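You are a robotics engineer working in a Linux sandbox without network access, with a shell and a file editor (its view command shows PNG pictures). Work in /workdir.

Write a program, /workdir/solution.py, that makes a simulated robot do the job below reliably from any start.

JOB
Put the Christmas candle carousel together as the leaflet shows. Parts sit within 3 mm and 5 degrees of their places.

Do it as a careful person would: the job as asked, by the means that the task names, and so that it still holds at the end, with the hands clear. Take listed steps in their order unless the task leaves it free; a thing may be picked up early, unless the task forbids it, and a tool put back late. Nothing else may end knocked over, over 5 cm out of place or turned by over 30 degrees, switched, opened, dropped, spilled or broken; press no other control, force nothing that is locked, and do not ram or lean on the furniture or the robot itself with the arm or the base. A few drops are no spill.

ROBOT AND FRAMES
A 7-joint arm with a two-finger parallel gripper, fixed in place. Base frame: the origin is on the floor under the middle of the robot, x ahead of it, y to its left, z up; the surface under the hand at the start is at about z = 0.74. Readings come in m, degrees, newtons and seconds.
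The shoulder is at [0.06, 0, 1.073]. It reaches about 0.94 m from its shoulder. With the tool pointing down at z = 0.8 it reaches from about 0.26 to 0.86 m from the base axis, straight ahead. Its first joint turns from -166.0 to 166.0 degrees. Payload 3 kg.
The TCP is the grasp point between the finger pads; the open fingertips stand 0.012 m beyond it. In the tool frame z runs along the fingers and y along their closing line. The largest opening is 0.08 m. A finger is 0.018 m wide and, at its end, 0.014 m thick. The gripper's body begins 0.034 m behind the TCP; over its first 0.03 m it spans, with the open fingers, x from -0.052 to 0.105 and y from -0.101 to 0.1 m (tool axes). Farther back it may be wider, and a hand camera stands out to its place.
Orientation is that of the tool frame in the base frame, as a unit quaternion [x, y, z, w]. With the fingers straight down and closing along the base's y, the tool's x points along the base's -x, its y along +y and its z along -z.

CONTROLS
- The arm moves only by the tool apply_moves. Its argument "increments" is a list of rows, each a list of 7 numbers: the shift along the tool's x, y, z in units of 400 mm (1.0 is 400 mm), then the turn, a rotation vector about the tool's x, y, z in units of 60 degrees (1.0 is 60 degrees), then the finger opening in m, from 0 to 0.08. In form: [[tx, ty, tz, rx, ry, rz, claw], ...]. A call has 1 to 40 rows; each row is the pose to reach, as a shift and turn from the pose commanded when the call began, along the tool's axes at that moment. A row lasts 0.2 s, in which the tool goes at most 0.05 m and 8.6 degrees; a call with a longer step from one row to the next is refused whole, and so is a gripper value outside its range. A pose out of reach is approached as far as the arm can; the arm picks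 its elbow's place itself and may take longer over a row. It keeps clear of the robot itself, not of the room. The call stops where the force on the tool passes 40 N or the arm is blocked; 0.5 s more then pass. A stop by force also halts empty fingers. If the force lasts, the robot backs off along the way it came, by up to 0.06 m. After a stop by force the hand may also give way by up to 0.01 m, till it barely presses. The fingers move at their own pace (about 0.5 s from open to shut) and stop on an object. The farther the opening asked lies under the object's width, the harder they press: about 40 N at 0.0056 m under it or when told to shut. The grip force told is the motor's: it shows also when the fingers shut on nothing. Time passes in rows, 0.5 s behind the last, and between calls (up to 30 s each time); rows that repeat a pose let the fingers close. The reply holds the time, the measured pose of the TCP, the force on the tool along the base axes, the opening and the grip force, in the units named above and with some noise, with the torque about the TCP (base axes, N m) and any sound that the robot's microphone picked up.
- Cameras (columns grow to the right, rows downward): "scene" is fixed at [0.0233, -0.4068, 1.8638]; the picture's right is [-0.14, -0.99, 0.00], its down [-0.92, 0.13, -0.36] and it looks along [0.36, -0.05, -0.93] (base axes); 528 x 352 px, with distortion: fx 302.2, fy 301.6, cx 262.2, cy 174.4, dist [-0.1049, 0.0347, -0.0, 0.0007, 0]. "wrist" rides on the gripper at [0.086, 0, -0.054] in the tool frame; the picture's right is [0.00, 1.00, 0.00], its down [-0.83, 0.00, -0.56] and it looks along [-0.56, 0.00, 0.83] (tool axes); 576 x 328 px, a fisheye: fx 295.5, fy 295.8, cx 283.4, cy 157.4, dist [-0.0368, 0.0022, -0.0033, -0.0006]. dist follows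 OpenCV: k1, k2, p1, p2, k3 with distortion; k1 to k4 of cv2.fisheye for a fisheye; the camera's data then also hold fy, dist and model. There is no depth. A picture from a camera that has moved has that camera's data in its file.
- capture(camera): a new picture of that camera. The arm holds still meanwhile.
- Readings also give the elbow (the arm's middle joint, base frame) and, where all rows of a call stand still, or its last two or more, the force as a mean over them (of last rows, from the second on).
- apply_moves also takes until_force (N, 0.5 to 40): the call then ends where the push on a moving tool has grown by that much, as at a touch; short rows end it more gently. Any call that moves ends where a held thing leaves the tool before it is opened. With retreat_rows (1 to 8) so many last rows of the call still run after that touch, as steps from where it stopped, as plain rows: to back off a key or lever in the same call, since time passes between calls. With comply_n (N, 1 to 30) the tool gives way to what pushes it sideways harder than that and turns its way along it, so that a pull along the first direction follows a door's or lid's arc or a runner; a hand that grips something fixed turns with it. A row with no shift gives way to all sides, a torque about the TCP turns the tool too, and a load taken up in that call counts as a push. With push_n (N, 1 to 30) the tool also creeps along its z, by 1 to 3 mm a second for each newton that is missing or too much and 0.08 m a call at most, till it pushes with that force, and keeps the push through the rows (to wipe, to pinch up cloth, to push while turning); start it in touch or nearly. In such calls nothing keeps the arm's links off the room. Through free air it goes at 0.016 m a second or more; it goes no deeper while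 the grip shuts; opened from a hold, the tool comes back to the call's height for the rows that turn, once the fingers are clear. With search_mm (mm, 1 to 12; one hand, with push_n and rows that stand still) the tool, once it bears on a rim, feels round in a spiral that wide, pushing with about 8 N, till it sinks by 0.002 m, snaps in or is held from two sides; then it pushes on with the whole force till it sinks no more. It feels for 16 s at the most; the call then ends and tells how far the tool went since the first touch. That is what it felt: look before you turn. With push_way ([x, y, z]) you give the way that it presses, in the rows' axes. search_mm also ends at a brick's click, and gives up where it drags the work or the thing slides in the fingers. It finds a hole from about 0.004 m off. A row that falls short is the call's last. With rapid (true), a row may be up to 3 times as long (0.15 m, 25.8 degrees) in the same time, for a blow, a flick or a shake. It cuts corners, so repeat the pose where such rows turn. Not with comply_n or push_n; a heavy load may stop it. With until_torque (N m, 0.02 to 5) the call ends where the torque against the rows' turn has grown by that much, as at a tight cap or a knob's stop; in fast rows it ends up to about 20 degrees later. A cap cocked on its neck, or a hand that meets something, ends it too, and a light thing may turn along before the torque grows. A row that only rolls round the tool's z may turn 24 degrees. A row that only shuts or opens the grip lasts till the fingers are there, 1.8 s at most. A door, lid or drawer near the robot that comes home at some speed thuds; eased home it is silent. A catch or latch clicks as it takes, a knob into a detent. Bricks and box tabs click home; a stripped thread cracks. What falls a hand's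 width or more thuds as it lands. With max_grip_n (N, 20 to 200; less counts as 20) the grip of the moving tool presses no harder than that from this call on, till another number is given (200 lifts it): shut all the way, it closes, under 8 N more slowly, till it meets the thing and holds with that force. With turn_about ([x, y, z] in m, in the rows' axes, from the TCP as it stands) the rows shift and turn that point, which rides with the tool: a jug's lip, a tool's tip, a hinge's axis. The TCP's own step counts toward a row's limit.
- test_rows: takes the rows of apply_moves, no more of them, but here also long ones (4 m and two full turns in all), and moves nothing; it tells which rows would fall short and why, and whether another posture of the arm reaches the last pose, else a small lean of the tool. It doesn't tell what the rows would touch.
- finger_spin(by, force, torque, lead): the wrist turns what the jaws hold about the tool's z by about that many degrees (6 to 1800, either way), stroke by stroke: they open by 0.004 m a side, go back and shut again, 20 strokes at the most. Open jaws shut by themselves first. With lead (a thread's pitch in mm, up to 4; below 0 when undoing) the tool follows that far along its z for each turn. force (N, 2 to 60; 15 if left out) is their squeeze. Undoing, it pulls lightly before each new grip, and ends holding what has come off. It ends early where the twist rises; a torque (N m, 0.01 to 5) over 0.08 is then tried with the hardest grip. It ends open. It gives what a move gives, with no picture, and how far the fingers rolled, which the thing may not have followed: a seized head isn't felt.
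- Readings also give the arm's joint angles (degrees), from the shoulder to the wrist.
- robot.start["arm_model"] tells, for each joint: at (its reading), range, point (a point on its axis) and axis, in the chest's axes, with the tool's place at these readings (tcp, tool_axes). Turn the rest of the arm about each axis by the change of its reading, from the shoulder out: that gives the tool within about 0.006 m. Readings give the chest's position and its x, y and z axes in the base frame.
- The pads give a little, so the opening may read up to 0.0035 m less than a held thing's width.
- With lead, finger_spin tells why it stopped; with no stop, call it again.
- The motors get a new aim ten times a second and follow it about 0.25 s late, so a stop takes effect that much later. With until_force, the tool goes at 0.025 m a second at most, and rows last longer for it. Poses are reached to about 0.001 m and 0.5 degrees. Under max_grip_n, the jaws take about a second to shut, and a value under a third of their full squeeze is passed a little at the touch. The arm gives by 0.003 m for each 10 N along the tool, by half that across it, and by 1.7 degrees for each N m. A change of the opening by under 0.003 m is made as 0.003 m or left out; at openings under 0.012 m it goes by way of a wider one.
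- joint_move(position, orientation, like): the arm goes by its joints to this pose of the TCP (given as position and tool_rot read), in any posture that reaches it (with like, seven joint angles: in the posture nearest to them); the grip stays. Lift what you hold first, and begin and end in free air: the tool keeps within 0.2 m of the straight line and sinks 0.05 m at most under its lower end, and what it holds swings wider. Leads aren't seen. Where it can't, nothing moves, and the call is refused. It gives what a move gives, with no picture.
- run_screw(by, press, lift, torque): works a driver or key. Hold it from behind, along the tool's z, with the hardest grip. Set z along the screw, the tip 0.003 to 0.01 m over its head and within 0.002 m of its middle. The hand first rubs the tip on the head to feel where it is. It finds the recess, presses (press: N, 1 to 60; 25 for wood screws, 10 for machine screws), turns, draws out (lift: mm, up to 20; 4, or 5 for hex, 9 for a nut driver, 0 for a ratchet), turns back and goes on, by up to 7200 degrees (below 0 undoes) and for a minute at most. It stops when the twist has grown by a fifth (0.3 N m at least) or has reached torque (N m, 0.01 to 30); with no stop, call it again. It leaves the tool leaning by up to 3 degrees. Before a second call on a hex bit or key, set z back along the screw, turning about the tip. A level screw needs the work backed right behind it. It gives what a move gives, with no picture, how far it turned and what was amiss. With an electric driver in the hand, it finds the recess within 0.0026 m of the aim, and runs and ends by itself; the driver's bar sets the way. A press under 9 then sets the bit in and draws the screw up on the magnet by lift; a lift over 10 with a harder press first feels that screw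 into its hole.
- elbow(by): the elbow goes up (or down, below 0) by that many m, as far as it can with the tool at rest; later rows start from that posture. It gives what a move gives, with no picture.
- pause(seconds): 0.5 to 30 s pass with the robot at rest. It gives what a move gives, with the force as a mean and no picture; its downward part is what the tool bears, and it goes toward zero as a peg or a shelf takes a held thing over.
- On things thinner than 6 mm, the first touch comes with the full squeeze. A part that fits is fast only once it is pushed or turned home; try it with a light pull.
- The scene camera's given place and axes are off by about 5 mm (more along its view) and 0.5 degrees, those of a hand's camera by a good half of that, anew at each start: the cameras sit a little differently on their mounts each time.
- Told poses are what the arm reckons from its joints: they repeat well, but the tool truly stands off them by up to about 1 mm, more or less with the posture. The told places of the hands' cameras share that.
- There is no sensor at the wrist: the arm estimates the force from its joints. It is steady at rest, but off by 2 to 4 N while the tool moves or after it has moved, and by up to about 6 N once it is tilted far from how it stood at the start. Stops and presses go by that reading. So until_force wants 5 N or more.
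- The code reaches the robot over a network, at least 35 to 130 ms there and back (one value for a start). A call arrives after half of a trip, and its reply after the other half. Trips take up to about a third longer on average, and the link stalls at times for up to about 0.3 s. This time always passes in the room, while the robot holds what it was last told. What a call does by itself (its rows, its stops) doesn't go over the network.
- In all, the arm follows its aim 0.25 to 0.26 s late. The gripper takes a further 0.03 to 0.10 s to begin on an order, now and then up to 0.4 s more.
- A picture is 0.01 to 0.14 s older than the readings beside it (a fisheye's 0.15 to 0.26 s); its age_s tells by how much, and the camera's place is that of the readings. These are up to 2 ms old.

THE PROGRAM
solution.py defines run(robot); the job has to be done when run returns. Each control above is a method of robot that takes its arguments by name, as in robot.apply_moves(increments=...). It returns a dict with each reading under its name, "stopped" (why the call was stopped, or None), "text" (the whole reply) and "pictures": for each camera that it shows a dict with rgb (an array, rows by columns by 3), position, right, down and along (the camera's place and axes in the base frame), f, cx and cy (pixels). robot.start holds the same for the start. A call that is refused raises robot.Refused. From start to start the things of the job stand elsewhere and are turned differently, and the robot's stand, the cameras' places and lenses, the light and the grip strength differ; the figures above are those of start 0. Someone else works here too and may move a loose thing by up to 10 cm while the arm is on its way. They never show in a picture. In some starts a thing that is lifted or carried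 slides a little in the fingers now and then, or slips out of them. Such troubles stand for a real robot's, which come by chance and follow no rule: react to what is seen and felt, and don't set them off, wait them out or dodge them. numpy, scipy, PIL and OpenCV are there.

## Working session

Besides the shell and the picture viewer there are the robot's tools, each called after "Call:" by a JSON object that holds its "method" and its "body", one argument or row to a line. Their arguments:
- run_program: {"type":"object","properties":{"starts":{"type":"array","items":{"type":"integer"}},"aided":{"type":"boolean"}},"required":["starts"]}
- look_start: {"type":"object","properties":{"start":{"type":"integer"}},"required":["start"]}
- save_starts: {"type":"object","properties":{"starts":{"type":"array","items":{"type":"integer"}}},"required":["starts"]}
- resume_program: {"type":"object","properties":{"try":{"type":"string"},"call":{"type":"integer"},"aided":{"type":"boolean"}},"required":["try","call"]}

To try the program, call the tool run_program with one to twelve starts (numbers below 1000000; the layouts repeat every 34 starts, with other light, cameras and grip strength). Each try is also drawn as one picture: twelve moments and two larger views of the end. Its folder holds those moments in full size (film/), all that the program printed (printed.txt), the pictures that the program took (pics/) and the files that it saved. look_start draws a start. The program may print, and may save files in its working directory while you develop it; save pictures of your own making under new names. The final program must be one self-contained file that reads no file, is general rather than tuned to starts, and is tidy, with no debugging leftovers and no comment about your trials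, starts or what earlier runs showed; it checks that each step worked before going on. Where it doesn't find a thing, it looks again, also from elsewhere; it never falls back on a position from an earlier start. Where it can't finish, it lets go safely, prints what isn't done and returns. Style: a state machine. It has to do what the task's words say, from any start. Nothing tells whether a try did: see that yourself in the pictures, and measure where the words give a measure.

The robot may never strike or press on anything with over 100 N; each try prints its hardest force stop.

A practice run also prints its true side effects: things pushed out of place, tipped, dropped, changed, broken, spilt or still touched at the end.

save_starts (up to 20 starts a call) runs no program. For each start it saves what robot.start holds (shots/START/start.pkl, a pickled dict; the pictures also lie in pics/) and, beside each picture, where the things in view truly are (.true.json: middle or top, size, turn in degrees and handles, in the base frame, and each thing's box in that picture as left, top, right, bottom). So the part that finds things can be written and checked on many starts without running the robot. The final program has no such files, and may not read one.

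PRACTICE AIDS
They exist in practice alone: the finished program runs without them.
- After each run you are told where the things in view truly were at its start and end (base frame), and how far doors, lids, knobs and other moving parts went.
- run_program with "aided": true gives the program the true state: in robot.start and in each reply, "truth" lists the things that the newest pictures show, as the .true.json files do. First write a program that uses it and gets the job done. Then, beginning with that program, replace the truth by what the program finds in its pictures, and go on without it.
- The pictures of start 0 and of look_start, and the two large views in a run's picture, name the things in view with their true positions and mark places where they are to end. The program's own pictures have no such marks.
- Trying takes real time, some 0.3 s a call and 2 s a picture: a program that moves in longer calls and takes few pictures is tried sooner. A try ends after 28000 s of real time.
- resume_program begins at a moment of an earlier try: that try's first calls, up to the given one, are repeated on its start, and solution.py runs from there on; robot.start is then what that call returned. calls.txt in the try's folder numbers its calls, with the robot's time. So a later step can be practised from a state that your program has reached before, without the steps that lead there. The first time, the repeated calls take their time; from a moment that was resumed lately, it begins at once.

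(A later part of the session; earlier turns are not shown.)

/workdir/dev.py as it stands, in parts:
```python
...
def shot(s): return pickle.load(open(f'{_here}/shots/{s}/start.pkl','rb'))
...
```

```bash
cd /workdir && cat src/d_view.py src/e_fit.py src/g_arm.py
```

```text
# ---------------------------------------------------------------- pictures

# Mean and spread of log(red / green), log(green / blue) and log(brightness), the table cloth being zero.
PAINTS = {
    GREEN: ((0.00, 0.00, -0.2), (0.09, 0.09, 0.50)),
    WOOD: ((0.52, 0.26, 0.25), (0.08, 0.12, 0.42)),
    BROWN: ((0.83, 0.20, -0.3), (0.12, 0.13, 0.55)),
    RED: ((1.40, -0.17, -0.5), (0.28, 0.13, 0.50)),
    BLUE: ((-0.15, -0.80, -0.6), (0.20, 0.25, 0.50)),
    WHITE: ((0.33, -0.13, 0.30), (0.07, 0.09, 0.40)),
    BLACK: ((0.30, -0.17, -1.0), (0.10, 0.11, 0.40)),
    BRASS: ((0.58, 0.72, -0.2), (0.20, 0.25, 0.70)),
    HOLE: ((0.95, -0.05, -1.5), (0.45, 0.25, 0.45)),
    STEEL: ((0.50, -0.03, -0.1), (0.20, 0.16, 0.60)),
    OTHER: ((0.40, 0.00, 0.0), (9.0, 9.0, 9.0)),
}
PAINT_MEAN, PAINT_SPREAD = (np.array([PAINTS[k][i] for k in sorted(PAINTS)], np.float32) for i in (0, 1))
USUAL_CLOTH = np.array([-0.33, 0.17, 4.7], np.float32)


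def tones(rgb):
    log = np.log(np.maximum(rgb, 0) + 8)
    return np.stack([log[..., 0] - log[..., 1], log[..., 1] - log[..., 2],
                     np.log(np.maximum(rgb.mean(-1), 0) + 8)], -1)


class View:
    """A picture with its lens and pose; for the wrist camera also the tool's pose and opening."""

    def __init__(self, picture, camera=None, tool=None, opening=0.0):
        self.rgb = np.ascontiguousarray(picture["rgb"], np.float32)
        self.size = np.array(self.rgb.shape[1::-1])
        self.focal = np.array([picture["f"], picture.get("fy", picture["f"])])
        self.middle = np.array([picture["cx"], picture["cy"]])
        self.dist = np.array(picture.get("dist", np.zeros(5)), float)
        self.fisheye = picture.get("model") == "fisheye"
        self.camera = self.told(picture) if camera is None else camera
        self.tool, self.opening = tool, opening
        tone = tones(cv2.blur(self.rgb, (3, 3))[::3, ::3]).reshape(-1, 3)
        cloth = tone[(tone[:, 0] < -0.17) & (tone[:, 1] > 0.02) & (tone[:, 1] - tone[:, 0] > 0.3)]
        self.cloth = np.median(cloth, 0) if len(cloth) > 200 else USUAL_CLOTH

    @staticmethod
    def told(picture):
        axes = np.array([picture["right"], picture["down"], picture["along"]], float).T
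        return pose(picture["position"], Rotation.from_matrix(axes).as_matrix())

    @property
    def eye(self):
        return self.camera[:3, 3]

    def lens(self, points):
        """Pixels of points given in the camera's frame."""
        x, y, z, k = points[..., 0], points[..., 1], points[..., 2], self.dist
        if self.fisheye:
            r = np.hypot(x, y) + 1e-12
            a = np.minimum(np.arctan2(r, z), 1.5)
            s = a * a
            scale = a * (1 + s * (k[0] + s * (k[1] + s * (k[2] + s * k[3])))) / r
            return np.stack([x * scale, y * scale], -1) * self.focal + self.middle
        z = np.maximum(z, 0.5 * np.hypot(x, y) + 1e-9)
        x, y = x / z, y / z
        s = x * x + y * y
        scale = 1 + s * (k[0] + s * (k[1] + s * k[4]))
        return np.stack([x * scale + 2 * k[2] * x * y + k[3] * (s + 2 * x * x),
                         y * scale + k[2] * (s + 2 * y * y) + 2 * k[3] * x * y], -1) * self.focal + self.middle

    def project(self, points):
        return self.lens(local(self.camera, points))

    def rays(self, pixels):
        ideal = (pixels - self.middle) / self.focal
        for _ in range(6):
            r = np.linalg.norm(ideal, axis=-1, keepdims=True) + 1e-12
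            a = r if self.fisheye else np.arctan(r)
            rays = np.concatenate([ideal * np.sin(a) / r, np.cos(a)], -1)
            ideal = ideal + 1.08 * (pixels - self.lens(rays)) / self.focal
        return rays @ self.camera[:3, :3].T

    def on_level(self, pixels, height):
        rays = self.rays(pixels)
        return self.eye + rays * (height - self.eye[2]) / np.minimum(rays[..., 2:], -1e-3)

    def shows(self, pixels, margin=2):
        inside = np.all((pixels > margin) & (pixels < self.size - 1 - margin), -1)
        if self.fisheye:
            inside &= np.linalg.norm((pixels - self.middle) / self.focal, axis=-1) < 1.02
        return inside

    def sample(self, pixels):
        flat = np.asarray(pixels, np.float32).reshape(-1, 2)
        padded = np.vstack([flat, np.zeros((1024 - len(flat) % 1024, 2), np.float32)]).reshape(-1, 1024, 2)
        rgb = cv2.remap(self.rgb, padded, None, cv2.INTER_LINEAR, borderMode=cv2.BORDER_REPLICATE)
        return rgb.reshape(-1, 3)[:len(flat)].reshape(np.shape(pixels)[:-1] + (3,))

    def likeness(self, rgb, colour):
        """From 0 to 1: how well these pixel values suit a colour class."""
        gap = (tones(rgb) - self.cloth - PAINT_MEAN[colour]) / PAINT_SPREAD[colour]
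        return 1 / (1 + (np.sum(gap * gap, -1) / 8) ** 2)


# ---------------------------------------------------------------- fitting shapes to edges

Edges = namedtuple("Edges", "index points normals pixels found")


def visible_edges(view, body, others):
    """Outline points of a body with one colour on one side and another on the other."""
    points, tangents = body.shape.outline(local(body.pose, view.eye))
    pixels = view.project(place(body.pose, points))
    along = view.project(place(body.pose, points + 1e-4 * tangents)) - pixels
    normals = unit(along)[:, ::-1] * (1, -1)
    depth = np.linalg.norm(place(body.pose, points) - view.eye, axis=1)
    index = np.flatnonzero(view.shows(pixels, 5) & (np.linalg.norm(along, axis=1) * depth > 3e-5 * view.focal[0]))
    ray = unit(place(body.pose, points[index]) - view.eye)
    step = view.rays(pixels[index] + normals[index]) - view.rays(pixels[index])

    def probe(bodies, offsets):
        found = cast(bodies, view.eye, unit(np.vstack([ray + offset * step for offset in offsets])))
        return (item.reshape(len(offsets), -1) for item in found)

    hit, colour, _ = probe([body], (-0.03, 0.03))
    keep = (colour[0] != colour[1]) & (np.abs(hit.min(0) - depth[index]) < 2.5 * MM)
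    index, ray, step = index[keep], ray[keep], step[keep]
    hit, colour, _ = probe([body] + others, (-1.8, -0.03, 0.03, 1.8))
    keep = (colour[0] == colour[1]) & (colour[1] != colour[2]) & (colour[2] == colour[3])
    keep &= hit[1:3].min(0) > depth[index] - 2.5 * MM
    index = index[keep]
    return index, points[index], normals[index], pixels[index], colour[1, keep], colour[2, keep]


def match_edges(view, body, others, reach):
    """Looks up to `reach` pixels across each expected edge for the change between its two colours."""
    index, points, normals, pixels, before, after = visible_edges(view, body, others)
    if not len(index):
        return Edges(index, points, normals, pixels, np.zeros(0))
    offsets = np.arange(-int(2 * reach) - 6, int(2 * reach) + 7) * 0.5
    line = pixels[:, None] + offsets[:, None] * normals[:, None]
    side = 0.7 * normals[:, None, ::-1] * (1, -1)
    profile = (view.sample(line - side) + view.sample(line + side)) / 2
    first, second = (profile[:, :-10] + profile[:, 2:-8]) / 2, (profile[:, 8:-2] + profile[:, 10:]) / 2
    slope = profile[:, 6:-4] + profile[:, 7:-3] - profile[:, 4:-6] - profile[:, 3:-7]
    offsets, rows = offsets[5:-5], np.arange(len(index))
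    suits = view.likeness(first, before[:, None]) * view.likeness(second, after[:, None])
    strength = np.linalg.norm(slope, axis=-1)
    peak = (strength[:, 1:-1] >= strength[:, :-2]) & (strength[:, 1:-1] >= strength[:, 2:])
    score = (np.sqrt(strength) * suits * np.exp(-0.5 * (offsets / reach) ** 2))[:, 1:-1] * peak
    best = score.argmax(1) + 1
    left, top, right = (strength[rows, best + k] for k in (-1, 0, 1))
    offset = offsets[best] + np.clip(0.25 * (right - left) / (2 * top - left - right + 1e-6), -0.3, 0.3)
    found = np.clip(2.5 * suits[rows, best] - 0.25, 0, 1) * np.clip(top / 30 - 0.2, 0, 1) * peak[rows, best - 1]
    return Edges(index, points, normals, pixels + offset[:, None] * normals, found)


def edge_terms(view, frame, edges):
    """Pixel errors across the edges, and their slopes for a twist of the body and of the camera."""
    seen = local(view.camera, place(frame, edges.points))
    pixels = view.lens(seen)
    error = np.sum((pixels - edges.pixels) * edges.normals, 1)
    slope = np.stack([np.sum((view.lens(seen + 1e-5 * axis) - pixels) * edges.normals, 1) for axis in (X, Y, Z)], 1) / 1e-5
    own = slope @ view.camera[:3, :3].T @ frame[:3, :3]
    return error, np.hstack([own, np.cross(edges.points, own)]), -np.hstack([slope, np.cross(seen, slope)])


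# ---------------------------------------------------------------- the arm

class Trouble(Exception):
    """A step did not work out."""


def hand_axes(azimuth, lean=0.0):
    """Fingers down, camera looking toward the azimuth; a positive lean swings the fingers that way."""
    return turn(Z, azimuth) @ turn(Y, -lean) @ np.diag([-1.0, 1.0, -1.0])


class Kinematics:
    """Forward and inverse kinematics for many postures at once; angles in degrees."""

    def __init__(self, start):
        model, chest = start["arm_model"], np.array(start["chest position"])
        self.zero = np.array(model["at"], float)
        self.low, self.high = np.array(model["range"], float).T
        self.points, self.axes = np.array(model["point"]) + chest, unit(model["axis"])
        self.tool = pose(start["position"], Rotation.from_quat(start["tool_rot"]).as_matrix())
        self.shoulder = self.points[0]

    def forward(self, joints):
        """Tool poses, and a point and the direction of each joint's axis."""
        angles = np.radians(np.atleast_2d(joints) - self.zero)
        frames = np.tile(np.eye(4), (len(angles), 1, 1))
        step, points, axes = frames.copy(), [], []
        for point, axis, a in zip(self.points, self.axes, angles.T[:, :, None, None]):
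            points.append(frames[:, :3, :3] @ point + frames[:, :3, 3])
            axes.append(frames[:, :3, :3] @ axis)
            skew = np.cross(np.eye(3), axis)
            step[:, :3, :3] = np.eye(3) + np.sin(a) * skew + (1 - np.cos(a)) * (skew @ skew)
            step[:, :3, 3] = point - step[:, :3, :3] @ point
            frames = frames @ step
        return frames @ self.tool, np.stack(points, 1), np.stack(axes, 1)

    def strain(self, joints):
        """Per joint: how awkward a posture is."""
        near_limit = np.maximum(0, 1 - np.minimum(joints - self.low, self.high - joints) / (20, 20, 20, 14, 20, 25, 25))
        result = 3 * near_limit ** 2 + (joints / (1e3, 1e3, 70, 1e3, 130, 1e3, 1e3)) ** 2
        result[..., 3] += 3 * np.maximum(0, 1 - (joints[..., 3] - 27) / 25) ** 2
        result[..., 5] += 0.5 * np.exp(-(joints[..., 5] / 15) ** 2)
        return result

    def solve(self, goals, joints, rounds=36):
        """Postures near the given ones that reach the goals, and their strain (infinite where none does)."""
        goals, joints = np.array(goals), np.array(joints, float)
        for count in range(rounds):
            tools, points, axes = self.forward(joints)
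            twists = Rotation.from_matrix(goals[:, :3, :3] @ tools[:, :3, :3].transpose(0, 2, 1)).as_rotvec()
            error = np.hstack([goals[:, :3, 3] - tools[:, :3, 3], 0.3 * twists])
            slopes = np.concatenate([np.cross(axes, tools[:, None, :3, 3] - points), 0.3 * axes], 2)
            ease = np.clip(2 * (self.strain(joints - 0.5) - self.strain(joints + 0.5)), -0.1, 0.1) * (count < rounds - 6)
            wanted = error - np.einsum("njk,nj->nk", slopes, ease)
            square = slopes.transpose(0, 2, 1) @ slopes + 2e-4 * np.eye(6)
            step = ease + (slopes @ np.linalg.solve(square, wanted[:, :, None]))[:, :, 0]
            step *= np.minimum(1, 0.4 / (np.abs(step).max(1, keepdims=True) + 1e-9))
            joints = np.clip(joints + np.degrees(step), self.low + (3, 3, 3, 25, 3, 4, 4), self.high - 4)
        return joints, np.where(np.linalg.norm(error, axis=1) < 0.5 * MM, self.strain(joints).sum(1), np.inf)

    def postures(self, goals):
        """The easiest posture for each goal, and its strain."""
        goals = np.array(goals)
        bearing, seeds = heading((goals[:, :3, 3] - self.shoulder).T), []
        roll = wrap(bearing - heading(goals[:, :3, 1].T) + 135) - 45
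        for side in (0, -1, 1):
            seed = np.tile([25.0 * side, 25, -35 * side, 110, 20 * side, 50, 0], (len(goals), 1))
            seed[:, 0] += bearing
            seed[:, 6] = np.clip(roll, self.low[6] + 10, self.high[6] - 10)
            seeds.append(seed)
        joints, strain = self.solve(np.tile(goals, (3, 1, 1)), np.vstack(seeds))
        best = strain.reshape(3, -1).argmin(0) * len(goals) + np.arange(len(goals))
        return joints[best], strain[best]


class Arm:
    """Moves the tool to poses in the base frame and keeps the newest readings."""

    def __init__(self, robot):
        self.robot = robot
        self.kinematics = Kinematics(robot.start)
        self.claw = 0.08
        self._read(robot.start)
        self.aim = self.tool

    def _read(self, reply):
        self.tool = pose(reply["position"], Rotation.from_quat(reply["tool_rot"]).as_matrix())
        self.joints = np.array(reply["joint angles"], float)
        self.force = np.array(reply.get("mean force", reply["contact_force"]), float)
        self.opening = reply["width"]
        self.text = reply["text"]
        self.short = "out of reach" in self.text
        self.stopped = bool(reply["stopped"])
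        if self.stopped or self.short:
            self.aim = self.tool

    def _rows(self, goals, **options):
        steps = [inverse(self.aim) @ goal for goal in goals]
        rows = [[*map(float, step[:3, 3] / 0.4), *map(float, np.degrees(spin_of(step)) / 60), float(self.claw)]
                for step in steps]
        reply = self.robot.apply_moves(increments=rows, **options)
        self.aim = goals[-1]
        self._read(reply)

    def glide(self, *goals, step=0.04, degrees=7.5, rest=0, **options):
        """Goes through the goals in straight lines; tells whether it got to the last."""
        path = [self.aim]
        for goal in goals:
            start = path[-1]
            distance, bend = apart(start, goal)
            count = max(1, int(np.ceil(max(distance / step, bend / degrees))))
            path += [between(start, goal, (k + 1) / count) for k in range(count)]
        path = path[1:] + path[-1:] * rest
        for first in range(0, len(path), 40):
            self._rows(path[first:first + 40], **options)
            if self.stopped or self.short:
                return False
        return True

    def jump(self, goal, joints):
        """Goes by the joints; tells whether it got there."""
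        try:
            reply = self.robot.joint_move(position=goal[:3, 3].tolist(), like=np.asarray(joints).tolist(),
                                          orientation=Rotation.from_matrix(goal[:3, :3]).as_quat().tolist())
        except self.robot.Refused:
            return False
        self.aim = goal
        self._read(reply)
        return not self.stopped

    def fingers(self, opening, rest=1):
        self.claw = min(0.08, opening)
        self.glide(self.aim, rest=rest)
```

```bash
cd /workdir && cat dev.py rec.py ex.py tmp/shapefit.py up.py
```

```text
"""dev helpers: load the source modules into one namespace"""
import glob,os,json,sys,pickle,re,time
_here=os.path.dirname(os.path.abspath(__file__))
for _f in sorted(glob.glob(_here+'/src/[a-y]_*.py')): exec(compile(open(_f).read(),_f,'exec'))
np.set_printoptions(precision=4,suppress=True,linewidth=170)
def loadpic(path):
    p=json.load(open(path[:-4]+'.json')); p['rgb']=cv2.imread(path)[:,:,::-1].copy(); return p
def shot(s): return pickle.load(open(f'{_here}/shots/{s}/start.pkl','rb'))
def draw(view,bodies,scale=3,crop=None,others=(),reach=3,size=None):
    pts=[];
    for b in bodies:
        o=[x for x in list(bodies)+list(others) if x is not b]
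        e=match_edges(view,b,o,reach); pts.append((view.project(place(b.pose,e.points)),e.found))
    allp=np.vstack([p for p,_ in pts]+[np.zeros((0,2))])
    if crop=='auto' and len(allp):
        lo=allp.min(0)-8; hi=allp.max(0)+8; c=(lo+hi)/2; r=(hi-lo).max()/2; lo=c-r; scale=size/(2*r); wh=(size,size)
    elif crop=='auto': lo=np.zeros(2); scale=size/view.size[0]; wh=(size,size)
    elif crop is None: lo=np.zeros(2); wh=tuple((view.size*scale).astype(int))
    else: lo=np.array(crop[:2],float); wh=(int((crop[2]-crop[0])*scale),int((crop[3]-crop[1])*scale))
    im=cv2.warpAffine(np.ascontiguousarray(view.rgb[:,:,::-1]).astype('u1'),np.array([[scale,0,-lo[0]*scale],[0,scale,-lo[1]*scale]]),wh,flags=cv2.INTER_CUBIC)
    for p,f in pts:
        for q,w in zip((p-lo)*scale,f):
            cv2.circle(im,tuple((q*16).astype(int)),16 if scale>1.6 else 4,(255,255,0) if w>0.3 else (255,0,255),-1,cv2.LINE_AA,4)
    return im
def sheet(ims,cols,path='/workdir/tmp/a.png'):
    h=max(i.shape[0] for i in ims); w=max(i.shape[1] for i in ims)
    ims=[np.pad(i,((0,h-i.shape[0]),(0,w-i.shape[1]),(0,0))) for i in ims]
    while len(ims)%cols: ims.append(ims[0]*0)
    cv2.imwrite(path,np.vstack([np.hstack(ims[i:i+cols]) for i in range(0,len(ims),cols)]))
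def rundir(r): return sorted(glob.glob(f'{_here}/runs/{int(r):03d}_*'))[0]
def readlog(r):
    out=[]; f=open(rundir(r)+'/log.pkl','rb')
    while True:
        try: out.append(pickle.load(f))
        except Exception: return out

class _Rec:
    def __init__(s,robot):
        import pickle,time
        s._r=robot; s.start=robot.start; s.Refused=robot.Refused; s._f=open('log.pkl','wb'); s._p=pickle; s.n=0
        pickle.dump(('start',{},robot.start),s._f); s._f.flush()
    def __getattr__(s,name):
        def call(**kw):
            s.n+=1
            try: r=getattr(s._r,name)(**kw)
            except s.Refused as e:
                s._p.dump((name,kw,str(e)),s._f); s._f.flush(); raise
            s._p.dump((name,kw,r),s._f); s._f.flush(); return r
        return call
MOUNT = pose((0.0862, 0, -0.0546), turn(Y, -34.22) @ turn(Z, 90))
def run(robot):
    import time
    robot=_Rec(robot); a=Arm(robot); K=a.kinematics; t0=time.time()
    v=View(robot.start['pictures']['scene'])
    g=np.stack(np.meshgrid(np.arange(-1,1,.01),np.arange(-1,1,.01),[0]),-1).reshape(-1,3); g=g[np.linalg.norm(g,axis=1)<0.8]
    px=v.project(g+[.06,0,.74]); w=v.shows(px)&(v.likeness(v.sample(px),GREEN)>0.7); az=heading(g[w].mean(0)); print('az',az)
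    a.glide(shifted(a.aim,Z*max(0,1.08-a.aim[2,3])))
    def go(T):
        j,s=K.postures([T]); ok=a.jump(T,j[0]); print(ok,s.round(2),j[0].round(),np.abs(a.joints-j[0]).max().round(1),round(time.time()-t0,1))
        if not ok:
            mid=(a.joints+j[0])/2; print(' split',a.jump(K.forward(mid)[0][0],mid),a.jump(T,j[0]))
        robot.capture(camera='wrist')
    for d,r,z,l in [(0,.38,1.2,-34),(-50,.38,1.2,-34),(-52,.62,1.16,-28),(-26,.62,1.16,-28),(0,.62,1.16,-28),(26,.62,1.16,-28),(52,.62,1.16,-28),(50,.38,1.2,-34)]:
        R=hand_axes(az+d,l); go(pose(np.array([.06,0,z])+r*toward(az+d)-R@MOUNT[:3,3],R))
    B=np.array([t for t in robot.start['truth'] if 'base' in t['name']][0]['centre']); B[2]=.76; az=heading(B-K.shoulder)
    for d,l,w in [(80,-10,0.04),(0,-25,0.012),(-80,-10,0.06)]:
        a.fingers(w)
        R=hand_axes(az+d,l); go(pose(B-R@(MOUNT[:3,3]+0.28*MOUNT[:3,2]),R))
import sys; sys.path.insert(0,'.')
from dev import *
PAR={}; CUR=[None]
if os.path.exists('tmp/par.pkl') and 'fresh' not in sys.argv: SAVED=pickle.load(open('tmp/par.pkl','rb'))
else: SAVED={}
INIT={}
def P(n,v):
    k=(CUR[0],n); INIT[k]=v
    return PAR.setdefault(k,SAVED.get('par',{}).get(k,v) if SAVED.get('init',{}).get(k)==v else v)
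def base():
    h=P('h',18);R=P('R',102)
    s=Shape().lathe(BROWN,[(P('R0',100),0),(R,P('h0',2)),(R,P('h1',10)),(P('R1',100),14),(P('R2',97),h)])
    w=P('wr',13); s.lathe(BRASS,[(w,h),(w,P('wh',21))]); r=P('pr',3); t=P('pt',75); s.lathe(STEEL,[(r,h),(r,t-1),(r-.7,t)])
    for a in range(4):
        r=P('gr',3.5);t=P('gt',34); s.lathe(WOOD,[(r,h),(r,t-1),(r-.7,t)],P('gR',62)*toward(90*a))
        c=P('cR',83)*toward(45+90*a); f=P('cf',13);o=P('co',9.5);fh=P('cfh',20);t=P('ct',32); s.lathe(BRASS,[(f,h),(f,fh),(o,fh),(o,t)],c)
    return s
def turntable():
    R=P('R',45);h=P('h',6);r=P('r',8);H=P('H',134);p=P('p',3.7);t=P('t',149)
    s=Shape().lathe(WOOD,[(R,0),(R,h),(r,h),(r,H),(p,H),(p,t-1),(p-.8,t)])
    for a in range(3): r=P('gr',2.5);t=P('gt',16); s.lathe(BROWN,[(r,h),(r,t-.7),(r-.5,t)],P('gR',30.1)*toward(120*a))
    return s
def snowman():
    r=P('r',12);b=P('b',8.7);c=P('c',5.7);h=P('h',42);h2=P('h2',44)
    return Shape().lathe(WHITE,[(P('r0',11),0),(r,2),(r,P('z1',17)),(P('r2',9),23),(6,26),(P('r3',7),30),(P('r4',8.5),35),(7,h)]).lathe(BLACK,[(b,h),(b,h2),(c,h2),(c,P('t',53))])
def singer():
    r=P('r',12);b=P('b',7.7)
    return Shape().lathe(BLUE,[(P('r0',11),0),(r,2),(r,P('z1',11)),(P('r2',6.8),34),(4,37)]).lathe(OTHER,[(4,37),(6.5,41),(7,44),(6.5,46.5)]).lathe(BLUE,[(b,P('h',46.5)),(b,P('h2',49)),(0.6,P('t',59))])
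def post():
    r=P('r',10);c=P('c',9);H=P('H',104);p=P('p',3.7);t=P('t',119)
    return Shape().lathe(WOOD,[(r,0),(r,19),(P('r1',7),23),(P('r2',8.7),31),(P('r3',7.2),42),(P('r4',6.8),86),(P('r5',8.7),94),(P('r6',7),100),(c,P('z7',101)),(c,H),(p,H),(p,t-1),(p-.8,t)])
def candle():
    r=P('r',6.8); return Shape().lathe(RED,[(r,0),(r,P('h',66)),(P('r2',1.5),P('t',73))])
def cross():
    h=P('h',10);R=P('R',19.5);i=P('i',9.3);w=P('w',7);d=P('d',62);e=P('e',12);j=P('j',4.5)
    s=Shape().lathe(BROWN,[(R,0),(R,h)]).lathe(HOLE,[(i,h),(i,h+.05)])
    s.box(BROWN,(-d,d),(-w,w),(0,h)).box(BROWN,(-w,w),(-d,d),(0,h))
    for a in range(4): s.lathe(BROWN,[(e,0),(e,h)],d*toward(90*a)).lathe(HOLE,[(j,h),(j,h+.05)],d*toward(90*a))
    return s
def hub():
    h=P('h',23);R=P('R',27);i=P('i',4.2);w=P('w',2.5)
    s=Shape().lathe(RED,[(R-1,0),(R,1),(R,h-1),(R-1,h)]).lathe(HOLE,[(i,h),(i,h+.05)])
    for a in range(6): s.box(HOLE,(P('a',12.5),P('b',22.5)),(-w,w),(h,h+.05),pose(axes=turn(Z,60*a)))
    return s
def vane():
    w=P('w',2.2);a=P('a',4.5);h=P('h',14);b0=P('b0',12);b1=P('b1',36);bw=P('bw',6);z0=P('z0',0);z1=P('z1',14);c=0.8
    s=Shape().box(WOOD,(-a,a),(-w,w),(P('tab',-14),h)).box(WOOD,(a,b0),(-w,w),(0,h))
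    s.prism(WOOD,[(-bw+c,z0),(bw-c,z0),(bw,z0+c),(bw,z1-c),(bw-c,z1),(-bw+c,z1),(-bw,z1-c),(-bw,z0+c)],b0,b1,pose(axes=np.array([Y,Z,X]).T))
    half=[(b1,P('y0',8)),(P('x1',82),P('y1',20)),(P('x2',87),P('y2',20)),(P('x3',98),P('y3',11)),(P('x4',100),P('y4',7))]
    half2=[(b1,P('v0',8)),(P('u1',82),P('v1',20)),(P('u2',87),P('v2',20)),(P('u3',98),P('v3',11)),(P('u4',100),P('v4',7))]
    t=P('t',1.3)
    s.prism(WOOD,[(x,-y) for x,y in half]+half2[::-1],-t,t,pose((0,0,P('zb',7)*MM),turn(X,P('roll',28))))
    return s
def vrack():
    h=P('h',22);L=P('L',153);a=P('a',-19);p=P('p',53);sx=P('sx',5.3);sy=P('sy',2.8)
    s=Shape(2).box(BROWN,(a,P('b',29)),(-L,L),(0,h)).box(BROWN,(P('a0',-19),P('b0',36)),(-P('L0',156),P('L0',156)),(0,P('h0',6)))
    for k in range(6): s.box(HOLE,(-sx,sx),((k-2.5)*p-sy,(k-2.5)*p+sy),(h,h+.05))
    return s
def prack():
    L=P('L',99);a=P('a',-77)
    return Shape(2).box(BROWN,(-L,L),(a,P('b',22)),(0,6)).box(BROWN,(-L,L),(a,P('c',-33)),(0,P('h',18)))
def build(n): CUR[0]=n; return globals()[n]().done()
shapes={n:build(n) for n in 'base turntable snowman singer post candle cross hub vane vrack prack'.split()}
def up(n,x,y,yaw=0,z=.74): return Body(n,shapes[n],pose((x,y,z),turn(Z,yaw)))
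def vn(c,yaw,roll,pitch):
    R=turn(Z,yaw)@turn(Y,pitch)@turn(X,roll); return Body('vane',shapes['vane'],pose(np.array(c)-R@[.048,0,.0025],R))
bodies=[up('base',.3808,.3807,-2),up('turntable',.674,.265,162),up('snowman',.3145,.2385),up('singer',.489,.047),up('singer',.645,.119),up('cross',.1625,.4515,103),up('hub',.3838,.6205,-97)]
bodies+=[up('post',*p,z=.746) for p in [(.496,.28),(.537,.252),(.577,.223),(.618,.194)]]+[up('candle',*p,z=.746) for p in [(.463,.235),(.504,.206),(.545,.177),(.586,.148)]]
bodies+=[up('prack',.557,.237,-35)]
c=np.array([.31,.536,.762]); q=c-.0475*toward(45)+.1335*toward(135)
bodies+=[up('vrack',q[0],q[1],45)]+[vn(c+k*.0535*toward(135)+.003*Z,45,0,4) for k in range(3)]
bodies+=[vn([.006,.537,.747],-142,-39,3),vn([.263,.747,.747],-66,-39,3),vn([.118,.713,.758],156,-20,-3)]
D=twist(np.array([0.0013,-0.0017,0.0012,-0.0096,0.0048,-0.0081]))
files=[f for r in (5,6) for f in sorted(glob.glob(f'runs/00{r}_start2/pics/*wrist.png')) if not (r==5 and 44<int(f[-13:-10])<63) and not (r==6 and (int(f[-13:-10])>76 or f[-13:-10]=='000'))]
views=[View(loadpic(f)) for f in files]; told=[v.camera.copy() for v in views]; OFF=np.zeros((len(views),3))
if SAVED:
    D=SAVED['D']; OFF=SAVED['OFF']
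    for b,p in zip(bodies,SAVED['poses']):
        if b.name not in sys.argv: b.pose=p
MOUNT=pose((.086,0,-.054),np.array([[0,1,0],[-.827,0,-.562],[-.562,0,.827]]).T)
fing=Shape(5).box(OTHER,(-12,12),(37,60),(-12,13)).box(OTHER,(-12,12),(-60,-37),(-12,13)).box(OTHER,(-14,14),(40,72),(-40,-8)).box(OTHER,(-14,14),(-72,-40),(-40,-8)).box(OTHER,(-22,22),(-105,105),(-80,-33)).done()
def setcams():
    for v,t,o in zip(views,told,OFF): v.camera=shifted(t@D,o)
def step(reach,shape_free=True,sig=0.0005):
    global D
    setcams(); keys=list(PAR); nb=len(bodies); n=6+6*nb+len(keys)+3*len(views)
    H=np.zeros((n,n)); g=np.zeros(n); pert={}
    for k in keys:
        PAR[k]+=1e-4; pert[k]=build(k[0]); PAR[k]-=1e-4
    stats={}
    for vi,v in enumerate(views):
        hand=Body('hand',fing,v.camera@inverse(MOUNT@D))
        for bi,b in enumerate(bodies):
            if np.linalg.norm(b.centre-v.eye)>0.30 or not v.shows(v.project(b.centre),-40): continue
            e=match_edges(v,b,[x for x in bodies if x is not b]+[hand],reach)
            if len(e.index)<10: continue
            r,Jb,Jc=edge_terms(v,b.pose,e); w=e.found/(1+(r/(0.15*reach+0.1))**2)
            ks=[i for i,k in enumerate(keys) if k[0]==b.name]; eye=local(b.pose,v.eye)
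            Js=np.array([np.sum((pert[keys[i]].outline(eye)[0][e.index]-e.points)*Jb[:,:3],1)/1e-4 for i in ks]).T
            J=np.hstack([Jc,Jb,Js,-Jb[:,:3]@b.pose[:3,:3].T]); idx=np.r_[0:6,6+6*bi+np.arange(6),6+6*nb+np.array(ks),6+6*nb+len(keys)+3*vi+np.arange(3)]
            H[np.ix_(idx,idx)]+=J.T@(J*w[:,None]); g[idx]+=J.T@(w*r)
            stats.setdefault(b.name,[]).append((np.sum(w*r*r),w.sum(),len(w)))
    pr=np.r_[[.01]*3,[.02]*3]
    for b in bodies: pr=np.r_[pr,[.003,.003,.003,.1,.05,.05] if b.name=='vane' else [.003,.003,1e-7,1e-7,1e-7,.05]]
    pr=np.r_[pr,[1.0 if shape_free else 1e-4]*len(keys),[sig]*OFF.size]
    if shape_free: g[6+6*nb:6+6*nb+len(keys)]+=np.array([PAR[k]-INIT[k] for k in keys])*0.3
    g[-OFF.size:]+=OFF.ravel()/sig**2
    x=-np.linalg.solve(H+np.diag(pr**-2.),g); D=D@twist(x[:6])
    for i,k in enumerate(keys): PAR[k]+=x[6+6*nb+i]
    OFF[:]+=x[-OFF.size:].reshape(-1,3)
    for nm in shapes: shapes[nm]=build(nm)
    for bi,b in enumerate(bodies): b.pose=b.pose@twist(x[6+6*bi:12+6*bi]); b.shape=shapes[b.name]
    print(reach,{k:(round(float(np.sqrt(np.sum(s,0)[0]/np.sum(s,0)[1])),2),round(float(np.sum(s,0)[1]/np.sum(s,0)[2]),2)) for k,s in stats.items()})
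    setcams()
setcams()
if __name__=='__main__':
    t=time.time()
    for r,f in ([(8,False),(8,False),(6,True),(5,True)] if not SAVED or len(sys.argv)>1 else [])+[(4,True),(3,True),(3,True),(2,True),(2,True)]: step(r,f)
    print(time.time()-t,D[:3,3],spin_of(D),'off',OFF.std(0))
    for nm in shapes: print(nm,{k[1]:round(float(v),2) for k,v in PAR.items() if k[0]==nm})
    for b in bodies:
        if b.name in('vane','base','hub','vrack','turntable','cross'): print(b.name,b.position,b.centre,Rotation.from_matrix(b.pose[:3,:3]).as_euler('ZYX',degrees=True).round(1))
    pickle.dump(dict(par=PAR,init=INIT,D=D,OFF=OFF,poses=[b.pose for b in bodies]),open('tmp/par.pkl','wb'))
    def vv(r,n): return views[files.index(f'runs/00{r}_start2/pics/{n:03d}_wrist.png')]
    sheet([draw(vv(r,n),[bodies[i]],crop='auto',size=440,others=bodies) for r,n,i in [(5,7,0),(5,12,0),(5,74,1),(5,40,2),(6,5,3),(5,35,5),(5,25,6),(5,65,8),(6,13,20),(6,45,21),(6,65,17),(6,50,22)]],4)
import sys,cv2,numpy as np
# up.py out scale cols files[:x0,y0,x1,y1]
out,sc,cols=sys.argv[1],float(sys.argv[2]),int(sys.argv[3]); ims=[]
for f in sys.argv[4:]:
    c=None
    if ':' in f: f,c=f.split(':'); c=list(map(int,c.split(',')))
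    im=cv2.imread(f)
    if c: im=im[c[1]:c[3],c[0]:c[2]]
    im=cv2.resize(im,None,fx=sc,fy=sc,interpolation=cv2.INTER_CUBIC if sc>1 else cv2.INTER_AREA)
    cv2.putText(im,f.split('/')[-1][:-4],(3,14),0,0.45,(0,255,255),1); ims.append(im)
h=max(i.shape[0] for i in ims); w=max(i.shape[1] for i in ims)
ims=[np.pad(i,((0,h-i.shape[0]),(0,w-i.shape[1]),(0,0))) for i in ims]
while len(ims)%cols: ims.append(ims[0]*0)
cv2.imwrite(out,np.vstack([np.hstack(ims[i:i+cols]) for i in range(0,len(ims),cols)]))
```

View /workdir/start0/pics/000_scene.png

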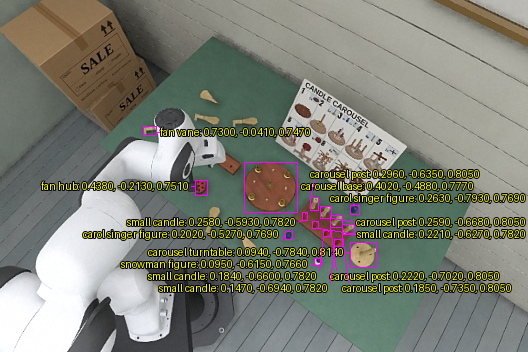

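```bash
cd /workdir && python3 -c "
from dev import *
s=shot(0)
print(s.keys())
import json
print(open('shots/0/pics/'+sorted(os.listdir('shots/0/pics'))[2]).read()[:3000])
print(os.listdir('shots/0/pics'))
print(s['arm_model'])
"; ls runs/010_start0 runs/010_start0/pics runs/008_start2/film
```

```text
dict_keys(['stopped', 'text', 'time', 'position', 'tool_rot', 'contact_force', 'moment', 'width', 'grasp_force', 'joint angles', 'elbow', 'chest position', 'chest axes', 'pictures', 'arm_model'])
{"time_s": 0.0, "things": [{"name": "carousel base", "centre": [0.402, -0.488, 0.777], "size": [0.204, 0.204, 0.075], "yaw": 25.0, "tilt": 0, "foot_top_z": [0.74, 0.815], "box": [244, 162, 297, 212]}, {"name": "carousel turntable", "centre": [0.094, -0.784, 0.814], "size": [0.09, 0.09, 0.149], "yaw": -127.0, "tilt": 0, "foot_top_z": [0.74, 0.889], "box": [350, 242, 376, 267]}, {"name": "snowman figure", "centre": [0.095, -0.615, 0.766], "size": [0.024, 0.024, 0.053], "yaw": 5.0, "tilt": 0, "foot_top_z": [0.74, 0.793], "box": [314, 258, 321, 265]}, {"name": "carol singer figure", "centre": [0.263, -0.793, 0.769], "size": [0.024, 0.024, 0.059], "yaw": 83.0, "tilt": 0, "foot_top_z": [0.74, 0.799], "box": [350, 205, 359, 214]}, {"name": "carol singer figure", "centre": [0.202, -0.527, 0.769], "size": [0.024, 0.024, 0.059], "yaw": -59.0, "tilt": 0, "foot_top_z": [0.74, 0.799], "box": [285, 231, 292, 239]}, {"name": "carousel post", "centre": [0.296, -0.635, 0.805], "size": [0.02, 0.02, 0.119], "yaw": -138.0, "tilt": 0, "foot_top_z": [0.746, 0.865], "box": [310, 197, 318, 210]}, {"name": "small candle", "centre": [0.258, -0.593, 0.782], "size": [0.014, 0.014, 0.073], "yaw": -138.0, "tilt": 0, "foot_top_z": [0.746, 0.819], "box": [302, 212, 307, 220]}, {"name": "carousel post", "centre":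 [0.259, -0.668, 0.805], "size": [0.02, 0.02, 0.119], "yaw": -138.0, "tilt": 0, "foot_top_z": [0.746, 0.865], "box": [320, 206, 331, 218]}, {"name": "small candle", "centre": [0.221, -0.627, 0.782], "size": [0.014, 0.014, 0.073], "yaw": -138.0, "tilt": 0, "foot_top_z": [0.746, 0.819], "box": [312, 221, 318, 228]}, {"name": "carousel post", "centre": [0.222, -0.702, 0.805], "size": [0.02, 0.02, 0.119], "yaw": -138.0, "tilt": 0, "foot_top_z": [0.746, 0.865], "box": [330, 215, 342, 227]}, {"name": "small candle", "centre": [0.184, -0.66, 0.782], "size": [0.014, 0.014, 0.073], "yaw": -138.0, "tilt": 0, "foot_top_z": [0.746, 0.819], "box": [323, 230, 330, 236]}, {"name": "carousel post", "centre": [0.185, -0.735, 0.805], "size": [0.02, 0.02, 0.119], "yaw": -138.0, "tilt": 0, "foot_top_z": [0.746, 0.865], "box": [342, 224, 354, 234]}, {"name": "small candle", "centre": [0.147, -0.694, 0.782], "size": [0.014, 0.014, 0.073], "yaw": -138.0, "tilt": 0, "foot_top_z": [0.746, 0.819], "box": [334, 239, 342, 246]}, {"name": "carousel cross", "centre": [0.541, -0.11, 0.745], "size": [0.112, 0.112, 0.01], "yaw": 21.0, "tilt": 0, "foot_top_z": [0.74, 0.75]}, {"name": "fan hub", "centre": [0.438, -0.213, 0.751], "size": [0.054, 0.054, 0.023], "yaw": -120.0, "tilt": 0, "foot_top_z": [0.74, 0.763], "box": [195, 180, 207, 195]}, {"name": "fan vane", "centre": [0.73, -0.041, 0.747], "size": [0.105, 0.039, 0.033], "yaw": -85.0, "tilt": 39, "foot_top_z": [0.714, 0.78], "box": [143, 126, 156, 135]}]}
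['000_wrist.true.json', '000_scene.png', '000_wrist.json', '000_scene.json', '000_scene.true.json', '000_wrist.png']
{'at': [12.19, -20.21, -46.69, 144.64, -18.84, 51.13, -20.6], 'range': [[-164.0, 164.0], [-99.0, 99.0], [-164.0, 164.0], [6.0, 174.0], [-164.0, 164.0], [-33.0, 179.0], [-209.0, 119.0]], 'point': [[0.06, 0.0, 0.0], [0.06, 0.0, 0.0], [-0.0467, -0.0231, 0.2966], [0.0179, -0.0705, 0.3161], [0.3342, -0.2177, 0.1356], [0.3342, -0.2177, 0.1356], [0.4165, -0.2485, 0.0285]], 'axis': [[0.0, 0.0, 1.0], [-0.2112, 0.9774, 0.0], [-0.3376, -0.0729, 0.9385], [0.5225, 0.8147, 0.2513], [0.7284, -0.2734, -0.6283], [0.3514, 0.9362, 0.0], [-0.0008, 0.0004, -1.0]], 'slides': [False, False, False, False, False, False, False], 'tcp': [0.4164, -0.2485, -0.0715], 'tool_axes': [[-1.0, -0.0004, 0.0008], [-0.0004, 1.0, 0.0004], [-0.0008, 0.0004, -1.0]]}
runs/008_start2/film:
00_0s.png
01_5s.png
02_11s.png
03_29s.png
04_35s.png
05_41s.png
06_46s.png
07_53s.png
08_58s.png
09_71s.png
10_77s.png
11_78s.png

runs/010_start0:
calls.txt
film
film.png
log.pkl
pics
printed.txt
solution.py

runs/010_start0/pics:
000_scene.json
000_scene.png
000_wrist.json
000_wrist.png
003_wrist.json
003_wrist.png
006_wrist.json
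006_wrist.png
010_wrist.json
010_wrist.png
014_wrist.json
014_wrist.png
019_wrist.json
019_wrist.png
023_wrist.json
023_wrist.png
027_wrist.json
027_wrist.png
030_wrist.json
030_wrist.png
033_wrist.json
033_wrist.png
037_wrist.json
037_wrist.png
041_wrist.json
041_wrist.png
```

```bash
cd /workdir && python3 up.py tmp/a.png 1 3 runs/010_start0/pics/{003,006,030,033,037,041}_wrist.png $(ls runs/010_start2/pics/*wrist.png | tail -4) $(ls runs/010_start25/pics/*wrist.png | head -3 | tail -2)
```

```text
(no output)
```

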